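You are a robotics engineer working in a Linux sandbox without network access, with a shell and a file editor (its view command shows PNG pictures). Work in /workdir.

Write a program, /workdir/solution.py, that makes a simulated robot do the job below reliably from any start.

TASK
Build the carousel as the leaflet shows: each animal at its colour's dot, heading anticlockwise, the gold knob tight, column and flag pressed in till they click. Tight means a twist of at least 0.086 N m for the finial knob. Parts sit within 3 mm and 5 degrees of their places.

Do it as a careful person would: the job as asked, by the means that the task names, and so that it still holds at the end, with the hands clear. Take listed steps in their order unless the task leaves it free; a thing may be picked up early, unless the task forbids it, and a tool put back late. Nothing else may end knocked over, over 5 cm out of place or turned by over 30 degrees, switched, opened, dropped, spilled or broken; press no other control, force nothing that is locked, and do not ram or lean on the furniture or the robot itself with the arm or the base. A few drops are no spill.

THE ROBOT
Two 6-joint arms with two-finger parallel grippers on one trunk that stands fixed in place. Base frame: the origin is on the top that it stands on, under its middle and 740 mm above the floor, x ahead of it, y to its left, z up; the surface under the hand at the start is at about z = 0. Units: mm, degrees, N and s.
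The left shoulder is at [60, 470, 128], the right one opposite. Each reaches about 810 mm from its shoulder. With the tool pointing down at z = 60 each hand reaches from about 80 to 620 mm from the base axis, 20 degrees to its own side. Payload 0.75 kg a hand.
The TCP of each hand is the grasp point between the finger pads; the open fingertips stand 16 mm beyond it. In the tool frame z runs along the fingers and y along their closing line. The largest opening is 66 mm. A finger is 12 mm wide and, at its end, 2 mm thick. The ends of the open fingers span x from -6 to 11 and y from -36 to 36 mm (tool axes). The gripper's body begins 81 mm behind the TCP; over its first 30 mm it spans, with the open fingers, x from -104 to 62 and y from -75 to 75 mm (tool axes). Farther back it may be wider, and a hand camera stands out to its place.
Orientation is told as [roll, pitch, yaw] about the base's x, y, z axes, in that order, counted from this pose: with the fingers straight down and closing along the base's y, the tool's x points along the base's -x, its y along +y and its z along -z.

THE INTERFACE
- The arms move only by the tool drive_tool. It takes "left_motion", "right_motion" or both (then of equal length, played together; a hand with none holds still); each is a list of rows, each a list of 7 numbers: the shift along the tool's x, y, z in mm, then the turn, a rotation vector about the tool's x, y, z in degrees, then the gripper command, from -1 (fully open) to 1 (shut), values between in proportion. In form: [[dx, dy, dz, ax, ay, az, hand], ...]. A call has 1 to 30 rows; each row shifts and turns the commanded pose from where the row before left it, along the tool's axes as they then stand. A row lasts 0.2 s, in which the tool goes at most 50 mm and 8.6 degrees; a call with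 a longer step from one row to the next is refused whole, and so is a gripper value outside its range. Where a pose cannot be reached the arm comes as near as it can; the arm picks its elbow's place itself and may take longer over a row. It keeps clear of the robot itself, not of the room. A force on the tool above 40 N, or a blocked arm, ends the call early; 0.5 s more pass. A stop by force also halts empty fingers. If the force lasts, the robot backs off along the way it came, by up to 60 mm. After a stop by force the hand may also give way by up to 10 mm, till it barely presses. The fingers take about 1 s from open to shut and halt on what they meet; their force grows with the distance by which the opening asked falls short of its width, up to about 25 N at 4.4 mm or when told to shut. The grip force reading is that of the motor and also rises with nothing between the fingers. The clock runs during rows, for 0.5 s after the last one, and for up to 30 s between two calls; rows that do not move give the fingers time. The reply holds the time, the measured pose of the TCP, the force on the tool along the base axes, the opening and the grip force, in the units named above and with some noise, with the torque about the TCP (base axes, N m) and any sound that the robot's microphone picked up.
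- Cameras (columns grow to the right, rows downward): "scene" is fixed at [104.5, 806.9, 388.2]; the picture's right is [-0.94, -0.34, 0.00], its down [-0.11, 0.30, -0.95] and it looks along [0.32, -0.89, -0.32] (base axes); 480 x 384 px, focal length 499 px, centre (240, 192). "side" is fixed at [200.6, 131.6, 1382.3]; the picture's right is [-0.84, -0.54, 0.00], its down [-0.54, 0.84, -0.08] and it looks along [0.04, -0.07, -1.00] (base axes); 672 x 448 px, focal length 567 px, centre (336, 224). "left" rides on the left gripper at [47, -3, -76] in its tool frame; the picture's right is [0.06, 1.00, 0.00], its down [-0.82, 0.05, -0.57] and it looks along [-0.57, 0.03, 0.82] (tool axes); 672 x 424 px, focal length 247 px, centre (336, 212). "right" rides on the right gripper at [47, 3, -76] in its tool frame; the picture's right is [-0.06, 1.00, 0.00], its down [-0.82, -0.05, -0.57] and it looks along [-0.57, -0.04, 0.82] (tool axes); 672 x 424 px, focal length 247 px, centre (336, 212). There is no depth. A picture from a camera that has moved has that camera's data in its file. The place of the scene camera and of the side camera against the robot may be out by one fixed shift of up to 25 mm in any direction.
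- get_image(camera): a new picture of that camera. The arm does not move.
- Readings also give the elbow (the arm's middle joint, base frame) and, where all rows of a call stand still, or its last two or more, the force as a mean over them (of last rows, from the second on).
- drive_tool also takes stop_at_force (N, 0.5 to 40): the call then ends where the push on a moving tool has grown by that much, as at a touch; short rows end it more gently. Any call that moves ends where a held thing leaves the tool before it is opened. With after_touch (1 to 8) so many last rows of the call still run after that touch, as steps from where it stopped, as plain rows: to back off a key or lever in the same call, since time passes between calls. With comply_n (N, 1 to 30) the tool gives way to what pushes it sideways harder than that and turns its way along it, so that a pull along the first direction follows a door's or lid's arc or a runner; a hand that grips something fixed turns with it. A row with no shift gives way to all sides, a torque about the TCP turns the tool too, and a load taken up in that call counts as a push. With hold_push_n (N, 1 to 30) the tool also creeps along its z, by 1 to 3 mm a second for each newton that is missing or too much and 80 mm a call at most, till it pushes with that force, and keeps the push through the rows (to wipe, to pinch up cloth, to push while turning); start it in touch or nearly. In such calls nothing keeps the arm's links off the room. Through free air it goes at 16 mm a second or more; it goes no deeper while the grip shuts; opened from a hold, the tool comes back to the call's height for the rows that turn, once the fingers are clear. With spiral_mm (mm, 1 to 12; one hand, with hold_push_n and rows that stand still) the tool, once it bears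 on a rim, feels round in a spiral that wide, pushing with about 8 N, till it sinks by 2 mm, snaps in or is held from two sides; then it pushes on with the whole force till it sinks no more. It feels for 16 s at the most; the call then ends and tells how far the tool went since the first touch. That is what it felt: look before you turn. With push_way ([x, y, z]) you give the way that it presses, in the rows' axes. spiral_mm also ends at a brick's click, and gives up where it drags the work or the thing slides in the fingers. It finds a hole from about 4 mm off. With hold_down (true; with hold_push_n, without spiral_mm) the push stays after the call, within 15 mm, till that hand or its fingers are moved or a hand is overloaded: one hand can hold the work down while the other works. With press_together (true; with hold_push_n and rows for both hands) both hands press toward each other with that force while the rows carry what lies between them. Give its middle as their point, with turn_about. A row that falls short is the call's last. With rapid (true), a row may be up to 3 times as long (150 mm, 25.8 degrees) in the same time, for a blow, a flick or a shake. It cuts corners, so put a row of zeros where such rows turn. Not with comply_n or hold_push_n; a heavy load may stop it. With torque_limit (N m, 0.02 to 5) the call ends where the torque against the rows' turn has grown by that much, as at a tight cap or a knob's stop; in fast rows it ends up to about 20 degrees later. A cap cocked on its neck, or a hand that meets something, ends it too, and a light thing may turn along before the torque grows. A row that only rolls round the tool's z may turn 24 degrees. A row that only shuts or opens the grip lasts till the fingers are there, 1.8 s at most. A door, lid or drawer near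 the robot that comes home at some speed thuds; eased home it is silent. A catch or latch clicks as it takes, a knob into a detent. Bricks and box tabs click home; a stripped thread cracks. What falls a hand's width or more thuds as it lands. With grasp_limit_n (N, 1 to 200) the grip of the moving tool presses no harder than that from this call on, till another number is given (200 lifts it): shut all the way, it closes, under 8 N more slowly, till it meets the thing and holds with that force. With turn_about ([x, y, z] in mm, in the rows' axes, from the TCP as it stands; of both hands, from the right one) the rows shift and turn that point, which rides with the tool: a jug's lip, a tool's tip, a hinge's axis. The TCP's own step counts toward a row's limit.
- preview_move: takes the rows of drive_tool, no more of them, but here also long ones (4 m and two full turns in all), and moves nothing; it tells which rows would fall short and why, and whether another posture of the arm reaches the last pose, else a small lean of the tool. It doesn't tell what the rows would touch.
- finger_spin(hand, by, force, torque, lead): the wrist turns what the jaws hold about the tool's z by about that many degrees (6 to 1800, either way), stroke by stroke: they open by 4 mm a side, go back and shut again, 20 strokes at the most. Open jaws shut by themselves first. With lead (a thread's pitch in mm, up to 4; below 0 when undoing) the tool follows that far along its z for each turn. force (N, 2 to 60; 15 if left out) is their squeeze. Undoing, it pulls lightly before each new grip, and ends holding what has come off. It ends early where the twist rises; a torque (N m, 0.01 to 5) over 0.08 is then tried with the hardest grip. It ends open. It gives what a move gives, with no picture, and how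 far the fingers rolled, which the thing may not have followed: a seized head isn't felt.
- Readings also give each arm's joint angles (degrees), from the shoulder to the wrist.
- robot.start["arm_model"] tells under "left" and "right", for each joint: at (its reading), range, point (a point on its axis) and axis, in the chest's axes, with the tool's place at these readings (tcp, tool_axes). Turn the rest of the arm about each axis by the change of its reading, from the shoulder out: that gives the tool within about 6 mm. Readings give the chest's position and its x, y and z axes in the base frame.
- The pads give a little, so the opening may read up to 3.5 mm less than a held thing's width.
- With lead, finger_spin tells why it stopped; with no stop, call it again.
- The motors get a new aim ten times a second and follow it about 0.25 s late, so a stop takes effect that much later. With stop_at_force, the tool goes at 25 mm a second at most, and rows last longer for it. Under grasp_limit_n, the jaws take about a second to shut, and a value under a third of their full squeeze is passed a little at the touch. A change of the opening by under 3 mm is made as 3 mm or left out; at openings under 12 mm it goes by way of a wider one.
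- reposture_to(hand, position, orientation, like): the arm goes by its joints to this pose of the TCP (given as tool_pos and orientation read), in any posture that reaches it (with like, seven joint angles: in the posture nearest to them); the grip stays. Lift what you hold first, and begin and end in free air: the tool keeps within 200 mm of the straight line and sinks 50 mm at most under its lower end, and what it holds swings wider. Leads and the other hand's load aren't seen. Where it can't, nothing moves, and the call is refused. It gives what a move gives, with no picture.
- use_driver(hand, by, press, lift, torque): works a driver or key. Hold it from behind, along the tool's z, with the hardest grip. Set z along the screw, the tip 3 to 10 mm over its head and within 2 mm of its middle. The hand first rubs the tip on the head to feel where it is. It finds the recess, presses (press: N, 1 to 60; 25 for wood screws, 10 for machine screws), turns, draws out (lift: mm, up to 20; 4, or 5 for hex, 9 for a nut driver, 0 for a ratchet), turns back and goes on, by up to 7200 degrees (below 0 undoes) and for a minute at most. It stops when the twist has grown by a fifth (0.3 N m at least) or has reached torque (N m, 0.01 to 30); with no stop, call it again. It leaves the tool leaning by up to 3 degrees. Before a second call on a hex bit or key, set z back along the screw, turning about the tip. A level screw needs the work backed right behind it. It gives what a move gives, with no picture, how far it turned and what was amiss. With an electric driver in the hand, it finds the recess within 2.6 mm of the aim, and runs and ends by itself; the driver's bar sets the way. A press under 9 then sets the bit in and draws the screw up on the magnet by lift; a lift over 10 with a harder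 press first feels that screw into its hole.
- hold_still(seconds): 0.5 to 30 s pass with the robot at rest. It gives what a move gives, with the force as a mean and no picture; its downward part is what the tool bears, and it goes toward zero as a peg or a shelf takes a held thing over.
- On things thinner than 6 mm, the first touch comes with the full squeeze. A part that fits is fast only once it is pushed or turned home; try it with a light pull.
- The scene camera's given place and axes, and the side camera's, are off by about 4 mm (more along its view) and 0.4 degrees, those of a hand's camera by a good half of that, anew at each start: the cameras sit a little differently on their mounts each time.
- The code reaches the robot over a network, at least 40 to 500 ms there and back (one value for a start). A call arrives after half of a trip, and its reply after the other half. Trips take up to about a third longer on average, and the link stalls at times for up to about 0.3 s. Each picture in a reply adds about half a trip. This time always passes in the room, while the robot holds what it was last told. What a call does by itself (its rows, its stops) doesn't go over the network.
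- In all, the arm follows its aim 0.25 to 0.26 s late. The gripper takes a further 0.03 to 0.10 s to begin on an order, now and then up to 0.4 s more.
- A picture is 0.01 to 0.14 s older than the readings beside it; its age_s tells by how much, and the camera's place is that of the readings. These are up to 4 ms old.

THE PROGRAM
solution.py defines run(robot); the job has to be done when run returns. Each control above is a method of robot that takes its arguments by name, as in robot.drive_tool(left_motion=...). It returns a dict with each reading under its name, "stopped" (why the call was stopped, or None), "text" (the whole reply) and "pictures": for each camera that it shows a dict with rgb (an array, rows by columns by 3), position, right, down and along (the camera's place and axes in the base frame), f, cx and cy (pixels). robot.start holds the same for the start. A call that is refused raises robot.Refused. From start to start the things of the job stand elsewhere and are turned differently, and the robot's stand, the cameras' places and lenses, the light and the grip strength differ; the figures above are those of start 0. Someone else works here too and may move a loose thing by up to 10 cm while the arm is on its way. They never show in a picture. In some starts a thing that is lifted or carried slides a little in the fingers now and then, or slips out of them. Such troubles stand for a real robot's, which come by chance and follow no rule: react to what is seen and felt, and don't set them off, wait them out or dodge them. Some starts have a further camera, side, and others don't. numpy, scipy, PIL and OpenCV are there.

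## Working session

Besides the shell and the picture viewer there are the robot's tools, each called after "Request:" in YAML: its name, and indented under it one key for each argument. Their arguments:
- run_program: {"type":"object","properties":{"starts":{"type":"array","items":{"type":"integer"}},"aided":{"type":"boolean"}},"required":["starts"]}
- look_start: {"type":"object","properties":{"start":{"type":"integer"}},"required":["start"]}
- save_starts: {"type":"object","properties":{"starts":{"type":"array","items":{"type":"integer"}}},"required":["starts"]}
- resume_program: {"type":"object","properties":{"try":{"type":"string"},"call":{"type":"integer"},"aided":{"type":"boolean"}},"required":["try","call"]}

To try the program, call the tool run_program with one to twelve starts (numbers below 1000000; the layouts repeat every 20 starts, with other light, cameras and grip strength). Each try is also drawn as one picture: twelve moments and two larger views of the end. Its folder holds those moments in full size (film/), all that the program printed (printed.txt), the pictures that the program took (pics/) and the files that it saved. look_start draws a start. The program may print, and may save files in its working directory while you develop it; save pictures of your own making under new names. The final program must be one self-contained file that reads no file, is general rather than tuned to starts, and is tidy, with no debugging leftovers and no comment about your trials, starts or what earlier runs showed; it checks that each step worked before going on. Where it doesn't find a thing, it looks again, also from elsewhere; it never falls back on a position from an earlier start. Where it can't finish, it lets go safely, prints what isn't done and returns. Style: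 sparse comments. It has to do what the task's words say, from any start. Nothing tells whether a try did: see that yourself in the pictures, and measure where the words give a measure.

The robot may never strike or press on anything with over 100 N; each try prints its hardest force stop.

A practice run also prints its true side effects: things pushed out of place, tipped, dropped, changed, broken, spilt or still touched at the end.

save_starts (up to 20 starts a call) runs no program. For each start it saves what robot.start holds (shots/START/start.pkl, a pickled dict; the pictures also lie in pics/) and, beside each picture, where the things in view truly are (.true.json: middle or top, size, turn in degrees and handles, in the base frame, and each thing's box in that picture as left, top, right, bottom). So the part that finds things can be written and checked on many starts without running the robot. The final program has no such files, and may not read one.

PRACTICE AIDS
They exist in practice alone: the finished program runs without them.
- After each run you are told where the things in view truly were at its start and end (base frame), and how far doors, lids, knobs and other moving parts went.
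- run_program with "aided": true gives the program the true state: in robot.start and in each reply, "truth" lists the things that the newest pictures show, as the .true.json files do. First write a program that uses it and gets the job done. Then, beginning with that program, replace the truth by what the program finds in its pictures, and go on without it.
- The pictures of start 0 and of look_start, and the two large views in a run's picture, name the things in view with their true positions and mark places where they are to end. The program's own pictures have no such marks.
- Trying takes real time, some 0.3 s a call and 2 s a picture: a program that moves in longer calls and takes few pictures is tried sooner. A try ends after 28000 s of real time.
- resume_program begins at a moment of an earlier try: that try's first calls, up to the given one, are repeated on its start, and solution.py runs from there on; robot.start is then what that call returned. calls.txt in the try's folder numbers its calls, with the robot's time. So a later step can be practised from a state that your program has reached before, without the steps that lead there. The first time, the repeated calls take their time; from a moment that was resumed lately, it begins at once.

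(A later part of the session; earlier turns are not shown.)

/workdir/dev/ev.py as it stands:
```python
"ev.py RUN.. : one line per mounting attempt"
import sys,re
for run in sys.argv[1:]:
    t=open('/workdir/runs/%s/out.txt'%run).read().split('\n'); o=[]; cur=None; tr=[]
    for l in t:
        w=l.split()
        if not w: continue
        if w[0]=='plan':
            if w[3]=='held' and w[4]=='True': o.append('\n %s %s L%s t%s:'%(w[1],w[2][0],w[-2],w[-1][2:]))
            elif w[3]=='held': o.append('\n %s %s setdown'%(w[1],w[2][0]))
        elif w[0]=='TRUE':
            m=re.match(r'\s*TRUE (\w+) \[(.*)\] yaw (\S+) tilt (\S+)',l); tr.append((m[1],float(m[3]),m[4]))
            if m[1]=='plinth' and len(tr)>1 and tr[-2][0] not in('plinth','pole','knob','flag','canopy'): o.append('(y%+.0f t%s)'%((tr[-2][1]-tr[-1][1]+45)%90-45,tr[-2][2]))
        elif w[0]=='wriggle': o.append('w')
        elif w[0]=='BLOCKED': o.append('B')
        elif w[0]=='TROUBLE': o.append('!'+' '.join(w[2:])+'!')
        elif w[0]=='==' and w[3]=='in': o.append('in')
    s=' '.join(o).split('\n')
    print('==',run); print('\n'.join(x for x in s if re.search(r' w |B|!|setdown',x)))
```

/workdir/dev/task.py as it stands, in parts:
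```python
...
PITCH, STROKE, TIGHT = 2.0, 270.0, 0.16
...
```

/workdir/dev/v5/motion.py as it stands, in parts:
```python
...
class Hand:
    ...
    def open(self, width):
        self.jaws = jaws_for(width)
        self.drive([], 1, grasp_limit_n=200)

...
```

Request:
run_program:
  starts: [138,120,127,112,124,142,143,145,148,149,150,153]
  aided: true

```text
start 138: the program ran to its end; ended at 1524 s after 1071 calls; force stops 0; side effects: none; picture: runs/020_start138/film.png
truly, at the start (base frame, mm): carousel plinth middle [323.0, 30.0, 20.0], turned -17.0 degrees; wooden elephant middle [242.0, 361.0, 37.0], turned -90.0 degrees; wooden tiger middle [242.0, 255.0, 37.0], turned -90.0 degrees; wooden turtle middle [307.0, 362.0, 33.0], turned -90.0 degrees; wooden tapir middle [307.0, 251.0, 36.0], turned -90.0 degrees; striped pole middle [392.0, 394.0, 63.0], turned 180.0 degrees; striped pole middle [392.0, 338.0, 63.0], turned 180.0 degrees; striped pole middle [392.0, 282.0, 63.0], turned 180.0 degrees; striped pole middle [392.0, 226.0, 63.0], turned 180.0 degrees; carousel canopy middle [358.0, -280.0, 24.0], turned -169.0 degrees; centre column middle [240.0, -182.0, 82.0], turned -89.0 degrees; finial knob middle [224.0, -262.0, 16.0], turned -179.0 degrees; pennant flag middle [235.0, -346.0, 28.0], turned -89.0 degrees; carousel parts tray middle [324.0, -261.0, 10.0], turned -89.0 degrees; carousel parts tray middle [322.0, 310.0, 13.0], turned -90.0 degrees; carousel leaflet middle [585.0, 21.0, 133.0], turned -91.0 degrees
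truly, at the end (base frame, mm): carousel plinth middle [328.0, 26.0, 20.0], turned -18.0 degrees; wooden elephant middle [315.0, -28.0, 55.0], turned -18.0 degrees; wooden tiger middle [380.0, 9.0, 55.0], turned 72.0 degrees; wooden turtle middle [343.0, 79.0, 51.0], turned 162.0 degrees; wooden tapir middle [275.0, 40.0, 54.0], turned -108.0 degrees; striped pole middle [360.0, -41.0, 81.0], turned 159.0 degrees; striped pole middle [396.0, 59.0, 81.0], turned 126.0 degrees; striped pole middle [296.0, 94.0, 81.0], turned 150.0 degrees; striped pole middle [260.0, -6.0, 81.0], turned 141.0 degrees; carousel canopy middle [328.0, 27.0, 145.0], turned -112.0 degrees; centre column middle [328.0, 26.0, 100.0], turned -109.0 degrees; finial knob middle [328.0, 26.0, 177.0], turned -154.0 degrees; pennant flag middle [333.0, 34.0, 206.0], turned 57.0 degrees; carousel parts tray middle [322.0, 310.0, 13.0], turned -90.0 degrees; carousel parts tray middle [324.0, -261.0, 10.0], turned -89.0 degrees
the carousel is built

start 120: the program ran to its end; ended at 1248 s after 860 calls; force stops 0; side effects: none; picture: runs/020_start120/film.png
truly, at the start (base frame, mm): carousel plinth middle [298.0, 32.0, 20.0], turned 169.0 degrees; wooden elephant middle [254.0, 356.0, 37.0], turned -92.0 degrees; wooden tiger middle [249.0, 250.0, 37.0], turned -92.0 degrees; wooden turtle middle [319.0, 355.0, 33.0], turned -92.0 degrees; wooden tapir middle [314.0, 244.0, 36.0], turned -92.0 degrees; striped pole middle [405.0, 383.0, 63.0], turned 178.0 degrees; striped pole middle [403.0, 327.0, 63.0], turned 178.0 degrees; striped pole middle [400.0, 271.0, 63.0], turned 178.0 degrees; striped pole middle [398.0, 215.0, 63.0], turned 178.0 degrees; carousel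 canopy middle [354.0, -298.0, 24.0], turned -177.0 degrees; centre column middle [251.0, -185.0, 82.0], turned -97.0 degrees; finial knob middle [223.0, -262.0, 16.0], turned 173.0 degrees; pennant flag middle [224.0, -347.0, 28.0], turned -97.0 degrees; carousel parts tray middle [332.0, 302.0, 13.0], turned -92.0 degrees; carousel parts tray middle [323.0, -274.0, 10.0], turned -97.0 degrees; carousel leaflet middle [595.0, 15.0, 133.0], turned -91.0 degrees
truly, at the end (base frame, mm): carousel plinth middle [299.0, 31.0, 20.0], turned 168.0 degrees; wooden elephant middle [307.0, 86.0, 55.0], turned 168.0 degrees; wooden tiger middle [246.0, 43.0, 55.0], turned -102.0 degrees; wooden turtle middle [290.0, -23.0, 51.0], turned -12.0 degrees; wooden tapir middle [354.0, 23.0, 54.0], turned 78.0 degrees; striped pole middle [258.0, 94.0, 81.0], turned 118.0 degrees; striped pole middle [236.0, -10.0, 81.0], turned 134.0 degrees; striped pole middle [340.0, -32.0, 81.0], turned 165.0 degrees; striped pole middle [362.0, 72.0, 81.0], turned 143.0 degrees; carousel canopy middle [299.0, 31.0, 145.0], turned 167.0 degrees; centre column middle [299.0, 31.0, 100.0], turned -104.0 degrees; finial knob middle [299.0, 31.0, 177.0], turned 156.0 degrees; pennant flag middle [304.0, 39.0, 206.0], turned 60.0 degrees; carousel parts tray middle [331.0, 302.0, 13.0], turned -92.0 degrees; carousel parts tray middle [323.0, -274.0, 10.0], turned -97.0 degrees
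the carousel is built

start 127: the program ran to its end; ended at 1520 s after 899 calls; force stops 0; side effects: none; picture: runs/020_start127/film.png
truly, at the start (base frame, mm): carousel plinth middle [315.0, 77.0, 20.0], turned -168.0 degrees; wooden elephant middle [207.0, 410.0, 37.0], turned -91.0 degrees; wooden tiger middle [206.0, 304.0, 37.0], turned -91.0 degrees; wooden turtle middle [272.0, 410.0, 33.0], turned -91.0 degrees; wooden tapir middle [271.0, 299.0, 36.0], turned -91.0 degrees; striped pole middle [358.0, 441.0, 63.0], turned 179.0 degrees; striped pole middle [357.0, 385.0, 63.0], turned 179.0 degrees; striped pole middle [356.0, 329.0, 63.0], turned 179.0 degrees; striped pole middle [355.0, 273.0, 63.0], turned 179.0 degrees; carousel canopy middle [294.0, -204.0, 24.0], turned -167.0 degrees; centre column middle [172.0, -111.0, 82.0], turned -87.0 degrees; finial knob middle [159.0, -191.0, 16.0], turned -177.0 degrees; pennant flag middle [173.0, -275.0, 28.0], turned -87.0 degrees; carousel leaflet middle [542.0, 33.0, 133.0], turned -91.0 degrees; carousel parts tray middle [259.0, -186.0, 10.0], turned -87.0 degrees; carousel parts tray middle [286.0, 358.0, 13.0], turned -91.0 degrees
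truly, at the end (base frame, mm): carousel plinth middle [316.0, 73.0, 20.0], turned -168.0 degrees; wooden elephant middle [300.0, 125.0, 55.0], turned -168.0 degrees; wooden tiger middle [262.0, 61.0, 55.0], turned -78.0 degrees; wooden turtle middle [330.0, 19.0, 51.0], turned 12.0 degrees; wooden tapir middle [368.0, 88.0, 54.0], turned 102.0 degrees; striped pole middle [275.0, 10.0, 81.0], turned 155.0 degrees; striped pole middle [253.0, 113.0, 81.0], turned 135.0 degrees; striped pole middle [379.0, 32.0, 81.0], turned 57.0 degrees; striped pole middle [356.0, 136.0, 81.0], turned 169.0 degrees; carousel canopy middle [315.0, 72.0, 145.0], turned 101.0 degrees; centre column middle [316.0, 73.0, 100.0], turned -76.0 degrees; finial knob middle [316.0, 73.0, 177.0], turned -172.0 degrees; pennant flag middle [322.0, 79.0, 206.0], turned 43.0 degrees; carousel parts tray middle [287.0, 358.0, 13.0], turned -91.0 degrees; carousel parts tray middle [258.0, -186.0, 10.0], turned -87.0 degrees
the carousel is built

start 112: the program ran to its end; ended at 1402 s after 923 calls; force stops 0; side effects: none; picture: runs/020_start112/film.png
truly, at the start (base frame, mm): carousel plinth middle [318.0, 13.0, 20.0], turned 178.0 degrees; wooden elephant middle [264.0, 357.0, 37.0], turned -94.0 degrees; wooden tiger middle [257.0, 251.0, 37.0], turned -94.0 degrees; wooden turtle middle [329.0, 354.0, 33.0], turned -94.0 degrees; wooden tapir middle [322.0, 243.0, 36.0], turned -94.0 degrees; striped pole middle [415.0, 380.0, 63.0], turned 176.0 degrees; striped pole middle [412.0, 324.0, 63.0], turned 176.0 degrees; striped pole middle [408.0, 269.0, 63.0], turned 176.0 degrees; striped pole middle [405.0, 213.0, 63.0], turned 176.0 degrees; carousel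 canopy middle [347.0, -259.0, 24.0], turned -159.0 degrees; centre column middle [213.0, -183.0, 82.0], turned -79.0 degrees; finial knob middle [211.0, -265.0, 16.0], turned -169.0 degrees; pennant flag middle [237.0, -345.0, 28.0], turned -79.0 degrees; carousel parts tray middle [309.0, -246.0, 10.0], turned -79.0 degrees; carousel parts tray middle [340.0, 301.0, 13.0], turned -94.0 degrees; carousel leaflet middle [597.0, 30.0, 133.0], turned -90.0 degrees
truly, at the end (base frame, mm): carousel plinth middle [324.0, 7.0, 20.0], turned 173.0 degrees; wooden elephant middle [327.0, 62.0, 55.0], turned 173.0 degrees; wooden tiger middle [270.0, 14.0, 55.0], turned -97.0 degrees; wooden turtle middle [320.0, -48.0, 51.0], turned -7.0 degrees; wooden tapir middle [379.0, 4.0, 54.0], turned 83.0 degrees; striped pole middle [279.0, 66.0, 81.0], turned 124.0 degrees; striped pole middle [265.0, -39.0, 81.0], turned 134.0 degrees; striped pole middle [384.0, 52.0, 81.0], turned 145.0 degrees; striped pole middle [370.0, -53.0, 81.0], turned 130.0 degrees; carousel canopy middle [324.0, 7.0, 145.0], turned -99.0 degrees; centre column middle [324.0, 7.0, 100.0], turned -97.0 degrees; finial knob middle [324.0, 7.0, 177.0], turned 177.0 degrees; pennant flag middle [329.0, 14.0, 206.0], turned 58.0 degrees; carousel parts tray middle [340.0, 301.0, 13.0], turned -94.0 degrees; carousel parts tray middle [309.0, -246.0, 10.0], turned -79.0 degrees
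the carousel is built

start 124: the program ran to its end; ended at 1389 s after 900 calls; force stops 0; side effects: none; picture: runs/020_start124/film.png
truly, at the start (base frame, mm): carousel plinth middle [290.0, 69.0, 20.0], turned 105.0 degrees; wooden elephant middle [242.0, 411.0, 37.0], turned -90.0 degrees; wooden tiger middle [242.0, 305.0, 37.0], turned -90.0 degrees; wooden turtle middle [307.0, 413.0, 33.0], turned -90.0 degrees; wooden tapir middle [307.0, 301.0, 36.0], turned -90.0 degrees; striped pole middle [392.0, 444.0, 63.0], turned -180.0 degrees; striped pole middle [392.0, 388.0, 63.0], turned -180.0 degrees; striped pole middle [392.0, 332.0, 63.0], turned -180.0 degrees; striped pole middle [392.0, 276.0, 63.0], turned -180.0 degrees; carousel canopy middle [347.0, -207.0, 24.0], turned -168.0 degrees; centre column middle [228.0, -111.0, 82.0], turned -88.0 degrees; finial knob middle [213.0, -191.0, 16.0], turned -178.0 degrees; pennant flag middle [225.0, -275.0, 28.0], turned -88.0 degrees; carousel parts tray middle [313.0, -188.0, 10.0], turned -88.0 degrees; carousel leaflet middle [585.0, 81.0, 133.0], turned -87.0 degrees; carousel parts tray middle [322.0, 360.0, 13.0], turned -90.0 degrees
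truly, at the end (base frame, mm): carousel plinth middle [284.0, 63.0, 20.0], turned 106.0 degrees; wooden elephant middle [336.0, 82.0, 55.0], turned 106.0 degrees; wooden tiger middle [269.0, 116.0, 55.0], turned -164.0 degrees; wooden turtle middle [232.0, 46.0, 51.0], turned -74.0 degrees; wooden tapir middle [303.0, 12.0, 54.0], turned 16.0 degrees; striped pole middle [219.0, 100.0, 81.0], turned 125.0 degrees; striped pole middle [349.0, 26.0, 81.0], turned 56.0 degrees; striped pole middle [321.0, 129.0, 81.0], turned 150.0 degrees; striped pole middle [247.0, -2.0, 81.0], turned 152.0 degrees; carousel canopy middle [284.0, 63.0, 145.0], turned -166.0 degrees; centre column middle [284.0, 63.0, 100.0], turned -74.0 degrees; finial knob middle [284.0, 63.0, 177.0], turned 168.0 degrees; pennant flag middle [282.0, 72.0, 206.0], turned 106.0 degrees; carousel parts tray middle [322.0, 360.0, 13.0], turned -90.0 degrees; carousel parts tray middle [313.0, -188.0, 10.0], turned -88.0 degrees
the carousel is built

start 142: the program ran to its end; ended at 1244 s after 830 calls; force stops 0; side effects: none; picture: runs/020_start142/film.png
truly, at the start (base frame, mm): carousel plinth middle [363.0, 27.0, 20.0], turned -28.0 degrees; wooden elephant middle [242.0, 361.0, 37.0], turned -90.0 degrees; wooden tiger middle [242.0, 255.0, 37.0], turned -90.0 degrees; wooden turtle middle [307.0, 362.0, 33.0], turned -90.0 degrees; wooden tapir middle [307.0, 251.0, 36.0], turned -90.0 degrees; striped pole middle [392.0, 394.0, 63.0], turned 180.0 degrees; striped pole middle [392.0, 338.0, 63.0], turned 180.0 degrees; striped pole middle [392.0, 282.0, 63.0], turned 180.0 degrees; striped pole middle [392.0, 226.0, 63.0], turned 180.0 degrees; carousel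 canopy middle [353.0, -288.0, 24.0], turned -176.0 degrees; centre column middle [249.0, -176.0, 82.0], turned -96.0 degrees; finial knob middle [222.0, -253.0, 16.0], turned 174.0 degrees; pennant flag middle [223.0, -338.0, 28.0], turned -96.0 degrees; carousel parts tray middle [322.0, 310.0, 13.0], turned -90.0 degrees; carousel parts tray middle [322.0, -264.0, 10.0], turned -96.0 degrees; carousel leaflet middle [597.0, 30.0, 133.0], turned -90.0 degrees
truly, at the end (base frame, mm): carousel plinth middle [327.0, 74.0, 20.0], turned -30.0 degrees; wooden elephant middle [303.0, 25.0, 55.0], turned -30.0 degrees; wooden tiger middle [374.0, 47.0, 55.0], turned 60.0 degrees; wooden turtle middle [352.0, 123.0, 51.0], turned 150.0 degrees; wooden tapir middle [277.0, 98.0, 54.0], turned -120.0 degrees; striped pole middle [346.0, 2.0, 81.0], turned -169.0 degrees; striped pole middle [399.0, 93.0, 81.0], turned 120.0 degrees; striped pole middle [307.0, 147.0, 81.0], turned 165.0 degrees; striped pole middle [255.0, 55.0, 81.0], turned 138.0 degrees; carousel canopy middle [326.0, 74.0, 145.0], turned -31.0 degrees; centre column middle [327.0, 74.0, 100.0], turned -30.0 degrees; finial knob middle [327.0, 74.0, 177.0], turned -81.0 degrees; pennant flag middle [327.0, 83.0, 206.0], turned 87.0 degrees; carousel parts tray middle [322.0, 310.0, 13.0], turned -90.0 degrees; carousel parts tray middle [322.0, -264.0, 10.0], turned -96.0 degrees
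the carousel is built

start 143: the program ran to its end; ended at 1200 s after 898 calls; force stops 0; side effects: none; picture: runs/020_start143/film.png
truly, at the start (base frame, mm): carousel plinth middle [346.0, 40.0, 20.0], turned 75.0 degrees; wooden elephant middle [242.0, 361.0, 37.0], turned -90.0 degrees; wooden tiger middle [242.0, 255.0, 37.0], turned -90.0 degrees; wooden turtle middle [307.0, 362.0, 33.0], turned -90.0 degrees; wooden tapir middle [307.0, 251.0, 36.0], turned -90.0 degrees; striped pole middle [392.0, 394.0, 63.0], turned 180.0 degrees; striped pole middle [392.0, 338.0, 63.0], turned 180.0 degrees; striped pole middle [392.0, 282.0, 63.0], turned 180.0 degrees; striped pole middle [392.0, 226.0, 63.0], turned 180.0 degrees; carousel canopy middle [353.0, -274.0, 24.0], turned -166.0 degrees; centre column middle [230.0, -183.0, 82.0], turned -86.0 degrees; finial knob middle [218.0, -264.0, 16.0], turned -176.0 degrees; pennant flag middle [235.0, -347.0, 28.0], turned -86.0 degrees; carousel parts tray middle [322.0, 310.0, 13.0], turned -90.0 degrees; carousel parts tray middle [318.0, -256.0, 10.0], turned -86.0 degrees; carousel leaflet middle [589.0, 70.0, 133.0], turned -89.0 degrees
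truly, at the end (base frame, mm): carousel plinth middle [337.0, 47.0, 20.0], turned 74.0 degrees; wooden elephant middle [391.0, 37.0, 55.0], turned 74.0 degrees; wooden tiger middle [352.0, 101.0, 55.0], turned 164.0 degrees; wooden turtle middle [284.0, 59.0, 51.0], turned -105.0 degrees; wooden tapir middle [326.0, -7.0, 54.0], turned -16.0 degrees; striped pole middle [402.0, 84.0, 81.0], turned 128.0 degrees; striped pole middle [272.0, 10.0, 81.0], turned 151.0 degrees; striped pole middle [374.0, -18.0, 81.0], turned -180.0 degrees; striped pole middle [300.0, 113.0, 81.0], turned 151.0 degrees; carousel canopy middle [337.0, 47.0, 145.0], turned -106.0 degrees; centre column middle [337.0, 47.0, 100.0], turned -105.0 degrees; finial knob middle [337.0, 47.0, 177.0], turned 54.0 degrees; pennant flag middle [342.0, 55.0, 206.0], turned 60.0 degrees; carousel parts tray middle [321.0, 310.0, 13.0], turned -90.0 degrees; carousel parts tray middle [318.0, -256.0, 10.0], turned -85.0 degrees
the carousel is built

start 145: the program ran to its end; ended at 1477 s after 826 calls; force stops 0; side effects: none; picture: runs/020_start145/film.png
truly, at the start (base frame, mm): carousel plinth middle [253.0, 78.0, 20.0], turned -15.0 degrees; wooden elephant middle [249.0, 405.0, 37.0], turned -89.0 degrees; wooden tiger middle [251.0, 299.0, 37.0], turned -89.0 degrees; wooden turtle middle [313.0, 408.0, 33.0], turned -89.0 degrees; wooden tapir middle [316.0, 296.0, 36.0], turned -89.0 degrees; striped pole middle [398.0, 441.0, 63.0], turned -179.0 degrees; striped pole middle [399.0, 385.0, 63.0], turned -179.0 degrees; striped pole middle [400.0, 329.0, 63.0], turned -179.0 degrees; striped pole middle [402.0, 273.0, 63.0], turned -179.0 degrees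; carousel canopy middle [344.0, -229.0, 24.0], turned -170.0 degrees; centre column middle [227.0, -130.0, 82.0], turned -90.0 degrees; finial knob middle [209.0, -210.0, 16.0], turned -180.0 degrees; pennant flag middle [220.0, -294.0, 28.0], turned -90.0 degrees; carousel parts tray middle [309.0, -209.0, 10.0], turned -90.0 degrees; carousel parts tray middle [330.0, 356.0, 13.0], turned -89.0 degrees; carousel leaflet middle [588.0, 105.0, 133.0], turned -91.0 degrees
truly, at the end (base frame, mm): carousel plinth middle [254.0, 75.0, 20.0], turned -15.0 degrees; wooden elephant middle [244.0, 21.0, 55.0], turned -16.0 degrees; wooden tiger middle [307.0, 61.0, 55.0], turned 75.0 degrees; wooden turtle middle [266.0, 129.0, 51.0], turned 165.0 degrees; wooden tapir middle [200.0, 85.0, 54.0], turned -106.0 degrees; striped pole middle [189.0, 38.0, 81.0], turned 142.0 degrees; striped pole middle [291.0, 10.0, 81.0], turned 57.0 degrees; striped pole middle [319.0, 113.0, 81.0], turned 136.0 degrees; striped pole middle [216.0, 140.0, 81.0], turned 154.0 degrees; carousel canopy middle [254.0, 75.0, 145.0], turned -106.0 degrees; centre column middle [254.0, 75.0, 100.0], turned -105.0 degrees; finial knob middle [254.0, 75.0, 177.0], turned 169.0 degrees; pennant flag middle [251.0, 84.0, 206.0], turned 108.0 degrees; carousel parts tray middle [329.0, 355.0, 13.0], turned -89.0 degrees; carousel parts tray middle [310.0, -209.0, 10.0], turned -90.0 degrees
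the carousel is built

start 148: the program ran to its end; ended at 579 s after 388 calls; force stops 0; side effects: none; picture: runs/020_start148/film.png
truly, at the start (base frame, mm): carousel plinth middle [353.0, 15.0, 20.0], turned 86.0 degrees; wooden elephant middle [254.0, 337.0, 37.0], turned -93.0 degrees; wooden tiger middle [248.0, 231.0, 37.0], turned -93.0 degrees; wooden turtle middle [319.0, 335.0, 33.0], turned -93.0 degrees; wooden tapir middle [313.0, 224.0, 36.0], turned -93.0 degrees; striped pole middle [405.0, 362.0, 63.0], turned 177.0 degrees; striped pole middle [402.0, 306.0, 63.0], turned 177.0 degrees; striped pole middle [399.0, 250.0, 63.0], turned 177.0 degrees; striped pole middle [396.0, 194.0, 63.0], turned 177.0 degrees; carousel canopy middle [347.0, -288.0, 24.0], turned -178.0 degrees; centre column middle [245.0, -174.0, 82.0], turned -98.0 degrees; finial knob middle [217.0, -250.0, 16.0], turned 172.0 degrees; pennant flag middle [216.0, -335.0, 28.0], turned -98.0 degrees; carousel parts tray middle [316.0, -264.0, 10.0], turned -98.0 degrees; carousel parts tray middle [331.0, 282.0, 13.0], turned -93.0 degrees; carousel leaflet middle [588.0, 31.0, 133.0], turned -88.0 degrees
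truly, at the end (base frame, mm): carousel plinth middle [352.0, 15.0, 20.0], turned 86.0 degrees; wooden elephant middle [408.0, 16.0, 55.0], turned 86.0 degrees; wooden tiger middle [356.0, 70.0, 55.0], turned 176.0 degrees; wooden turtle middle [298.0, 17.0, 51.0], turned -94.0 degrees; wooden tapir middle [353.0, -40.0, 54.0], turned -4.0 degrees; striped pole middle [405.0, 362.0, 63.0], turned 177.0 degrees; striped pole middle [402.0, 306.0, 63.0], turned 177.0 degrees; striped pole middle [399.0, 250.0, 63.0], turned 177.0 degrees; striped pole middle [380.0, 8.0, 45.0], turned 22.0 degrees; carousel canopy middle [347.0, -288.0, 24.0], turned -178.0 degrees; centre column middle [352.0, 15.0, 100.0], turned -95.0 degrees; finial knob middle [217.0, -250.0, 16.0], turned 172.0 degrees; pennant flag middle [216.0, -335.0, 28.0], turned -98.0 degrees; carousel parts tray middle [316.0, -264.0, 10.0], turned -98.0 degrees; carousel parts tray middle [330.0, 282.0, 13.0], turned -93.0 degrees
not done: pole, pole, pole, pole, canopy, knob, flag

start 149: the program ran to its end; ended at 1353 s after 844 calls; force stops 0; side effects: none; picture: runs/020_start149/film.png
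truly, at the start (base frame, mm): carousel plinth middle [340.0, 36.0, 20.0], turned 36.0 degrees; wooden elephant middle [242.0, 361.0, 37.0], turned -90.0 degrees; wooden tiger middle [242.0, 255.0, 37.0], turned -90.0 degrees; wooden turtle middle [307.0, 362.0, 33.0], turned -90.0 degrees; wooden tapir middle [307.0, 251.0, 36.0], turned -90.0 degrees; striped pole middle [392.0, 394.0, 63.0], turned 180.0 degrees; striped pole middle [392.0, 338.0, 63.0], turned 180.0 degrees; striped pole middle [392.0, 282.0, 63.0], turned 180.0 degrees; striped pole middle [392.0, 226.0, 63.0], turned 180.0 degrees; carousel canopy middle [345.0, -275.0, 24.0], turned -171.0 degrees; centre column middle [230.0, -173.0, 82.0], turned -91.0 degrees; finial knob middle [211.0, -253.0, 16.0], turned 179.0 degrees; pennant flag middle [220.0, -337.0, 28.0], turned -91.0 degrees; carousel parts tray middle [322.0, 310.0, 13.0], turned -90.0 degrees; carousel parts tray middle [311.0, -254.0, 10.0], turned -91.0 degrees; carousel leaflet middle [593.0, -16.0, 133.0], turned -91.0 degrees
truly, at the end (base frame, mm): carousel plinth middle [342.0, 28.0, 20.0], turned 36.0 degrees; wooden elephant middle [378.0, -14.0, 55.0], turned 36.0 degrees; wooden tiger middle [387.0, 60.0, 55.0], turned 126.0 degrees; wooden turtle middle [308.0, 71.0, 51.0], turned -145.0 degrees; wooden tapir middle [300.0, -8.0, 54.0], turned -54.0 degrees; striped pole middle [416.0, 15.0, 81.0], turned 108.0 degrees; striped pole middle [268.0, 40.0, 81.0], turned 133.0 degrees; striped pole middle [330.0, -46.0, 81.0], turned 142.0 degrees; striped pole middle [354.0, 102.0, 81.0], turned 165.0 degrees; carousel canopy middle [342.0, 27.0, 145.0], turned -145.0 degrees; centre column middle [342.0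, 28.0, 100.0], turned -55.0 degrees; finial knob middle [342.0, 28.0, 177.0], turned -61.0 degrees; pennant flag middle [341.0, 37.0, 206.0], turned 97.0 degrees; carousel parts tray middle [322.0, 310.0, 13.0], turned -90.0 degrees; carousel parts tray middle [310.0, -255.0, 10.0], turned -91.0 degrees
the carousel is built

start 150: the program ran to its end; ended at 1163 s after 786 calls; force stops 0; side effects: none; picture: runs/020_start150/film.png
truly, at the start (base frame, mm): carousel plinth middle [248.0, -52.0, 20.0], turned -15.0 degrees; wooden elephant middle [242.0, 261.0, 37.0], turned -90.0 degrees; wooden tiger middle [242.0, 155.0, 37.0], turned -90.0 degrees; wooden turtle middle [307.0, 262.0, 33.0], turned -90.0 degrees; wooden tapir middle [307.0, 151.0, 36.0], turned -90.0 degrees; striped pole middle [392.0, 294.0, 63.0], turned 180.0 degrees; striped pole middle [392.0, 238.0, 63.0], turned 180.0 degrees; striped pole middle [392.0, 182.0, 63.0], turned 180.0 degrees; striped pole middle [392.0, 126.0, 63.0], turned 180.0 degrees; carousel canopy middle [360.0, -386.0, 24.0], turned -175.0 degrees; centre column middle [254.0, -276.0, 82.0], turned -95.0 degrees; finial knob middle [228.0, -354.0, 16.0], turned 175.0 degrees; pennant flag middle [231.0, -438.0, 28.0], turned -95.0 degrees; carousel parts tray middle [322.0, 210.0, 13.0], turned -90.0 degrees; carousel leaflet middle [593.0, -87.0, 133.0], turned -92.0 degrees; carousel parts tray middle [328.0, -363.0, 10.0], turned -95.0 degrees
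truly, at the end (base frame, mm): carousel plinth middle [248.0, -52.0, 20.0], turned -16.0 degrees; wooden elephant middle [238.0, -107.0, 55.0], turned -16.0 degrees; wooden tiger middle [301.0, -67.0, 55.0], turned 74.0 degrees; wooden turtle middle [261.0, 1.0, 51.0], turned 164.0 degrees; wooden tapir middle [194.0, -41.0, 54.0], turned -105.0 degrees; striped pole middle [284.0, -118.0, 81.0], turned -174.0 degrees; striped pole middle [314.0, -16.0, 81.0], turned 138.0 degrees; striped pole middle [212.0, 13.0, 81.0], turned 142.0 degrees; striped pole middle [183.0, -89.0, 81.0], turned 134.0 degrees; carousel canopy middle [248.0, -53.0, 145.0], turned -107.0 degrees; centre column middle [248.0, -52.0, 100.0], turned -104.0 degrees; finial knob middle [248.0, -52.0, 177.0], turned -172.0 degrees; pennant flag middle [253.0, -45.0, 206.0], turned 59.0 degrees; carousel parts tray middle [328.0, -363.0, 10.0], turned -95.0 degrees; carousel parts tray middle [322.0, 210.0, 13.0], turned -90.0 degrees
the carousel is built

start 153: the program ran to its end; ended at 1269 s after 817 calls; force stops 0; side effects: none; picture: runs/020_start153/film.png
truly, at the start (base frame, mm): carousel plinth middle [319.0, -36.0, 20.0], turned -175.0 degrees; wooden elephant middle [258.0, 288.0, 37.0], turned -89.0 degrees; wooden tiger middle [259.0, 182.0, 37.0], turned -89.0 degrees; wooden turtle middle [323.0, 290.0, 33.0], turned -89.0 degrees; wooden tapir middle [324.0, 179.0, 36.0], turned -89.0 degrees; striped pole middle [407.0, 323.0, 63.0], turned -179.0 degrees; striped pole middle [408.0, 267.0, 63.0], turned -179.0 degrees; striped pole middle [409.0, 211.0, 63.0], turned -179.0 degrees; striped pole middle [409.0, 155.0, 63.0], turned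 -179.0 degrees; carousel canopy middle [360.0, -342.0, 24.0], turned -176.0 degrees; centre column middle [255.0, -231.0, 82.0], turned -96.0 degrees; finial knob middle [229.0, -308.0, 16.0], turned 174.0 degrees; pennant flag middle [231.0, -393.0, 28.0], turned -96.0 degrees; carousel parts tray middle [338.0, 238.0, 13.0], turned -89.0 degrees; carousel leaflet middle [596.0, -50.0, 133.0], turned -89.0 degrees; carousel parts tray middle [329.0, -318.0, 10.0], turned -96.0 degrees
truly, at the end (base frame, mm): carousel plinth middle [316.0, -43.0, 20.0], turned -177.0 degrees; wooden elephant middle [308.0, 12.0, 55.0], turned -177.0 degrees; wooden tiger middle [261.0, -46.0, 55.0], turned -87.0 degrees; wooden turtle middle [322.0, -97.0, 51.0], turned 4.0 degrees; wooden tapir middle [371.0, -36.0, 54.0], turned 93.0 degrees; striped pole middle [260.0, 7.0, 81.0], turned 139.0 degrees; striped pole middle [266.0, -99.0, 81.0], turned 154.0 degrees; striped pole middle [366.0, 13.0, 81.0], turned 169.0 degrees; striped pole middle [372.0, -93.0, 81.0], turned -79.0 degrees; carousel canopy middle [316.0, -43.0, 145.0], turned -177.0 degrees; centre column middle [316.0, -43.0, 100.0], turned -85.0 degrees; finial knob middle [316.0, -43.0, 177.0], turned -178.0 degrees; pennant flag middle [320.0, -35.0, 206.0], turned 61.0 degrees; carousel parts tray middle [328.0, -319.0, 10.0], turned -96.0 degrees; carousel parts tray middle [367.0, 191.0, 13.0], turned -91.0 degrees
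the carousel is built
```

```bash
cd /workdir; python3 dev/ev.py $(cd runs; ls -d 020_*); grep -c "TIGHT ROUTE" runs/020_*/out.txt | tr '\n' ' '
```

```text
== 020_start112
 column r L15 t120: (y-1 t1) w in 
 turtle l L40 t215: (y-1 t1) w in 
 tapir l L38 t298: (y-1 t2) w in 
 tiger l L20 t384: (y+0 t1) w in 
 elephant l L28 t477: (y+0 t1) w w in 
== 020_start120
 column r L15 t122: (y-2 t1) w w w in 
 turtle l L40 t213: (y+0 t0) w in 
 tapir l L32 t293: (y-1 t1) w w w B (y+0 t1) w in 
 tiger l L17 t400: (y+0 t0) w in 
 elephant l L28 t471: (y+0 t1) w in 
 pole l L21 t623: w w w in 
== 020_start124
!column is not between the fingers! 
 elephant l L29 t354: (y+1 t1) w in 
== 020_start127
 column l L19 t173: (y+2 t0) w in 
 turtle l L40 t271: (y+1 t1) w w w B (y+1 t0) w w w B (y+0 t1) in 
 tapir l L32 t432: (y+0 t1) w in 
 elephant l L30 t610: (y+0 t0) w in 
 pole l L20 t694: w in 
 knob l L29 t1160: w in 
== 020_start138
 column r L15 t119: (y-1 t1) w w w B (y-5 t1) w w w B (y-11 t0) w w w B !column does not go in! 
 column r L11 t243: (y+0 t1) w in 
 tiger l L42 t321: (y-1 t1) w in 
 elephant l L36 t398: (y+0 t1) w in 
 turtle l L29 t479: (y+0 t0) w in 
 tapir l L22 t556: (y+0 t1) w in 
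 knob r setdown 
 knob l L10 t1076: in !canopy is still turned! !canopy is still turned! 
 flag r L15 t1460: w in
== 020_start142
 column r L15 t117: !carousel is not where it was! 
 column r setdown 
 tapir l L34 t506: (y-1 t1) w in 
 flag r L30 t1177: w w in
== 020_start143
 elephant l L36 t198: (y+0 t0) w in 
 turtle l L23 t421: (y+1 t1) w in 
== 020_start145
 tiger l L30 t320: (y-1 t0) w in 
 tapir l L40 t406: (y-1 t1) w w in 
 knob r L19 t1098: w in 
 flag r L30 t1418: w in
== 020_start148
 pole l L20 t475: w w w B in !pole does not go home! !hand can bring the pole to its place! !hand can bring the pole to its place! !hand can bring the pole to its place! !hand can bring the pole to its place! !hand can bring the pole to its place! !hand can bring the pole to its place! !hand can bring the pole to its place! !hand can bring the pole to its place! !hand can bring the pole to its place! !hand can bring the pole to its place! !hand can bring the pole to its place! !hand can bring the pole to its place! !hand can bring the pole to its place! !hand can bring the pole to its place! !hand can bring the pole to its place! !hand can bring the pole to its place! !hand can bring the pole to its place!
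== 020_start149
 elephant l L35 t213: (y+0 t1) w w in 
 tapir l L20 t308: (y+0 t0) w in 
 knob r L19 t995: w in 
== 020_start150
 tapir l L30 t341: (y+0 t1) w in 
 turtle l L30 t415: (y+0 t1) w in 
 flag r L19 t1115: w in
== 020_start153
 pole r L48 t533: in !pole is not where it was! 
runs/020_start112/out.txt:0 runs/020_start120/out.txt:0 runs/020_start124/out.txt:0 runs/020_start127/out.txt:0 runs/020_start138/out.txt:0 runs/020_start142/out.txt:0 runs/020_start143/out.txt:0 runs/020_start145/out.txt:0 runs/020_start148/out.txt:0 runs/020_start149/out.txt:0 runs/020_start150/out.txt:0 runs/020_start153/out.txt:0 
```

```bash
cd /workdir; cat > dev/kn.py <<'E'
"kn.py RUN.. : knob stage in brief"
import sys,re
for run in sys.argv[1:]:
    t=open('/workdir/runs/%s/out.txt'%run).read()
    if 'in knob' not in t: continue
    o=[]; last=''
    for l in t[t.index('in knob'):].split('\n'):
        w=l.split()
        if not w: continue
        if w[0]=='nudge': o.append('%s(%s)'%(w[3],w[-1]) if float(w[-1])<17 else w[3])
        elif w[0]=='roll' and w[1]=='False': o.append('[stop@%s]'%w[2])
        elif w[0]=='opening' and 'z' in w: o.append('| %s z%s'%(w[1],w[3]))
        elif w[0]=='TRUE' and w[1] in('plinth',): last=re.sub(r'\.0|tilt.*|TRUE plinth|, 20.0','',l.strip())
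        elif w[0] in('TROUBLE','stance'): o.append('<'+l.strip()+'>')
        elif w[0]=='canopy': o.append(l.strip())
        elif 'done knob' in l: o.append('DONE')
    print(run,' '.join(o),last)
E
python3 dev/kn.py $(cd runs; ls -d 020_*)
```

```text
020_start112 <stance knob left 4> | 22.1 z-1.1 | 19.8 z2.1 | 22.4 z-0.6 | 19.8 z3.8 | 26.9 z-2.9 [stop@-116] 0.16 0.21 0.11 0.16 0.04 0.00 [stop@-78] 0.05(0.0) -0.00(0.0) -0.02(0.0) 0.01(0.0) | 21.8 z-0.7 [stop@-135] 0.02 0.13 0.17 0.12 0.14 0.13 0.15 | 28.2 z-1.1 [stop@-127] 0.18 0.25 0.29 0.25 DONE canopy turned -0.5 DONE  [325, 7] yaw 173 
020_start120 <stance knob left 0> | 26.2 z-2.7 | 19.7 z-0.4 | 19.7 z-0.1 | 19.7 z0.1 | 19.7 z-0.1 [stop@-109] 0.18 0.20 0.25 0.28 DONE canopy turned -0.1 DONE  [299, 31] yaw 168 
020_start124 <stance knob left 0> | 20.6 z-0.3 | 19.7 z-0.2 | 19.7 z0.6 | 19.7 z-0.9 | 19.7 z1.2 [stop@-117] 0.16 0.24 0.30 0.33 DONE canopy turned -0.6 DONE  [284, 64] yaw 106 
020_start127 <stance knob left 0> | 19.7 z-0.5 | 20.0 z-0.8 | 20.0 z0.7 | 19.7 z0.8 0.16 0.20 0.21 0.26 DONE canopy turned -0.5 DONE  [316, 73] yaw -168 
020_start138 <stance knob left 1> | 20.9 z-0.3 | 19.7 z-0.8 | 19.7 z1.3 | 19.7 z0.6 | 19.7 z-0.9 [stop@-107] 0.20 0.26 0.27 0.26 DONE canopy turned -2.6 <stance canopy left 0> | 33.3 z-0.8 canopy turned -2.6 canopy turned -2.6 <TROUBLE the canopy is still turned> <stance canopy left 0> | 33.3 z-3.0 canopy turned -2.6 canopy turned -2.5 <TROUBLE the canopy is still turned> <stance canopy left 0> | 33.3 z-0.2 canopy turned -2.5 canopy turned -2.4 <stance knob left 1> | 21.2 z0.0 [stop@-128] 0.11 0.14 0.13 0.15 0.09 0.07 -0.09 [stop@-103] 0.19 0.28 0.26 0.28 DONE  [328, 26] yaw -18 
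020_start142 <stance knob left 0> | 19.8 z-0.3 | 19.8 z-0.0 | 19.8 z-1.1 | 19.8 z-0.5 0.17 0.19 0.20 0.27 DONE canopy turned -0.6 DONE  [327, 75] yaw -30 
020_start143 <stance knob left 0> | 21.1 z-0.6 | 21.1 z0.8 | 20.8 z-0.7 | 19.8 z-1.6 | 19.8 z-1.3 [stop@-94] 0.01 0.11 0.21 0.31 0.28 DONE canopy turned 0.6 DONE  [337, 47] yaw 74 
020_start145 <stance knob left 0> | 19.9 z-0.3 | 19.9 z-0.2 | 19.9 z-0.4 | 19.9 z-0.8 | 19.9 z0.1 [stop@-122] 0.18 0.19 0.24 0.27 DONE canopy turned -0.1 DONE  [254, 75] yaw -15 
020_start149 <stance knob left 2> | 21.2 z0.8 | 19.8 z1.1 | 19.8 z-0.1 | 22.3 z-1.1 | 19.8 z1.6 [stop@-105] 0.17 0.23 0.25 0.31 DONE canopy turned -0.7 DONE  [342, 28] yaw 36 
020_start150 <stance knob right 0> | 20.5 z0.7 | 19.8 z0.4 | 22.3 z-1.2 | 19.7 z0.0 [stop@121] 0.16 0.28 0.29 0.28 DONE canopy turned -1.1 DONE  [248, -53] yaw -16 
020_start153 <stance knob right 0> | 21.0 z-0.6 | 21.0 z0.1 | 20.6 z-0.8 | 20.6 z-0.2 [stop@121] 0.17 0.24 0.28 0.18 DONE canopy turned -0.1 DONE  [316, -42] yaw -177 
```

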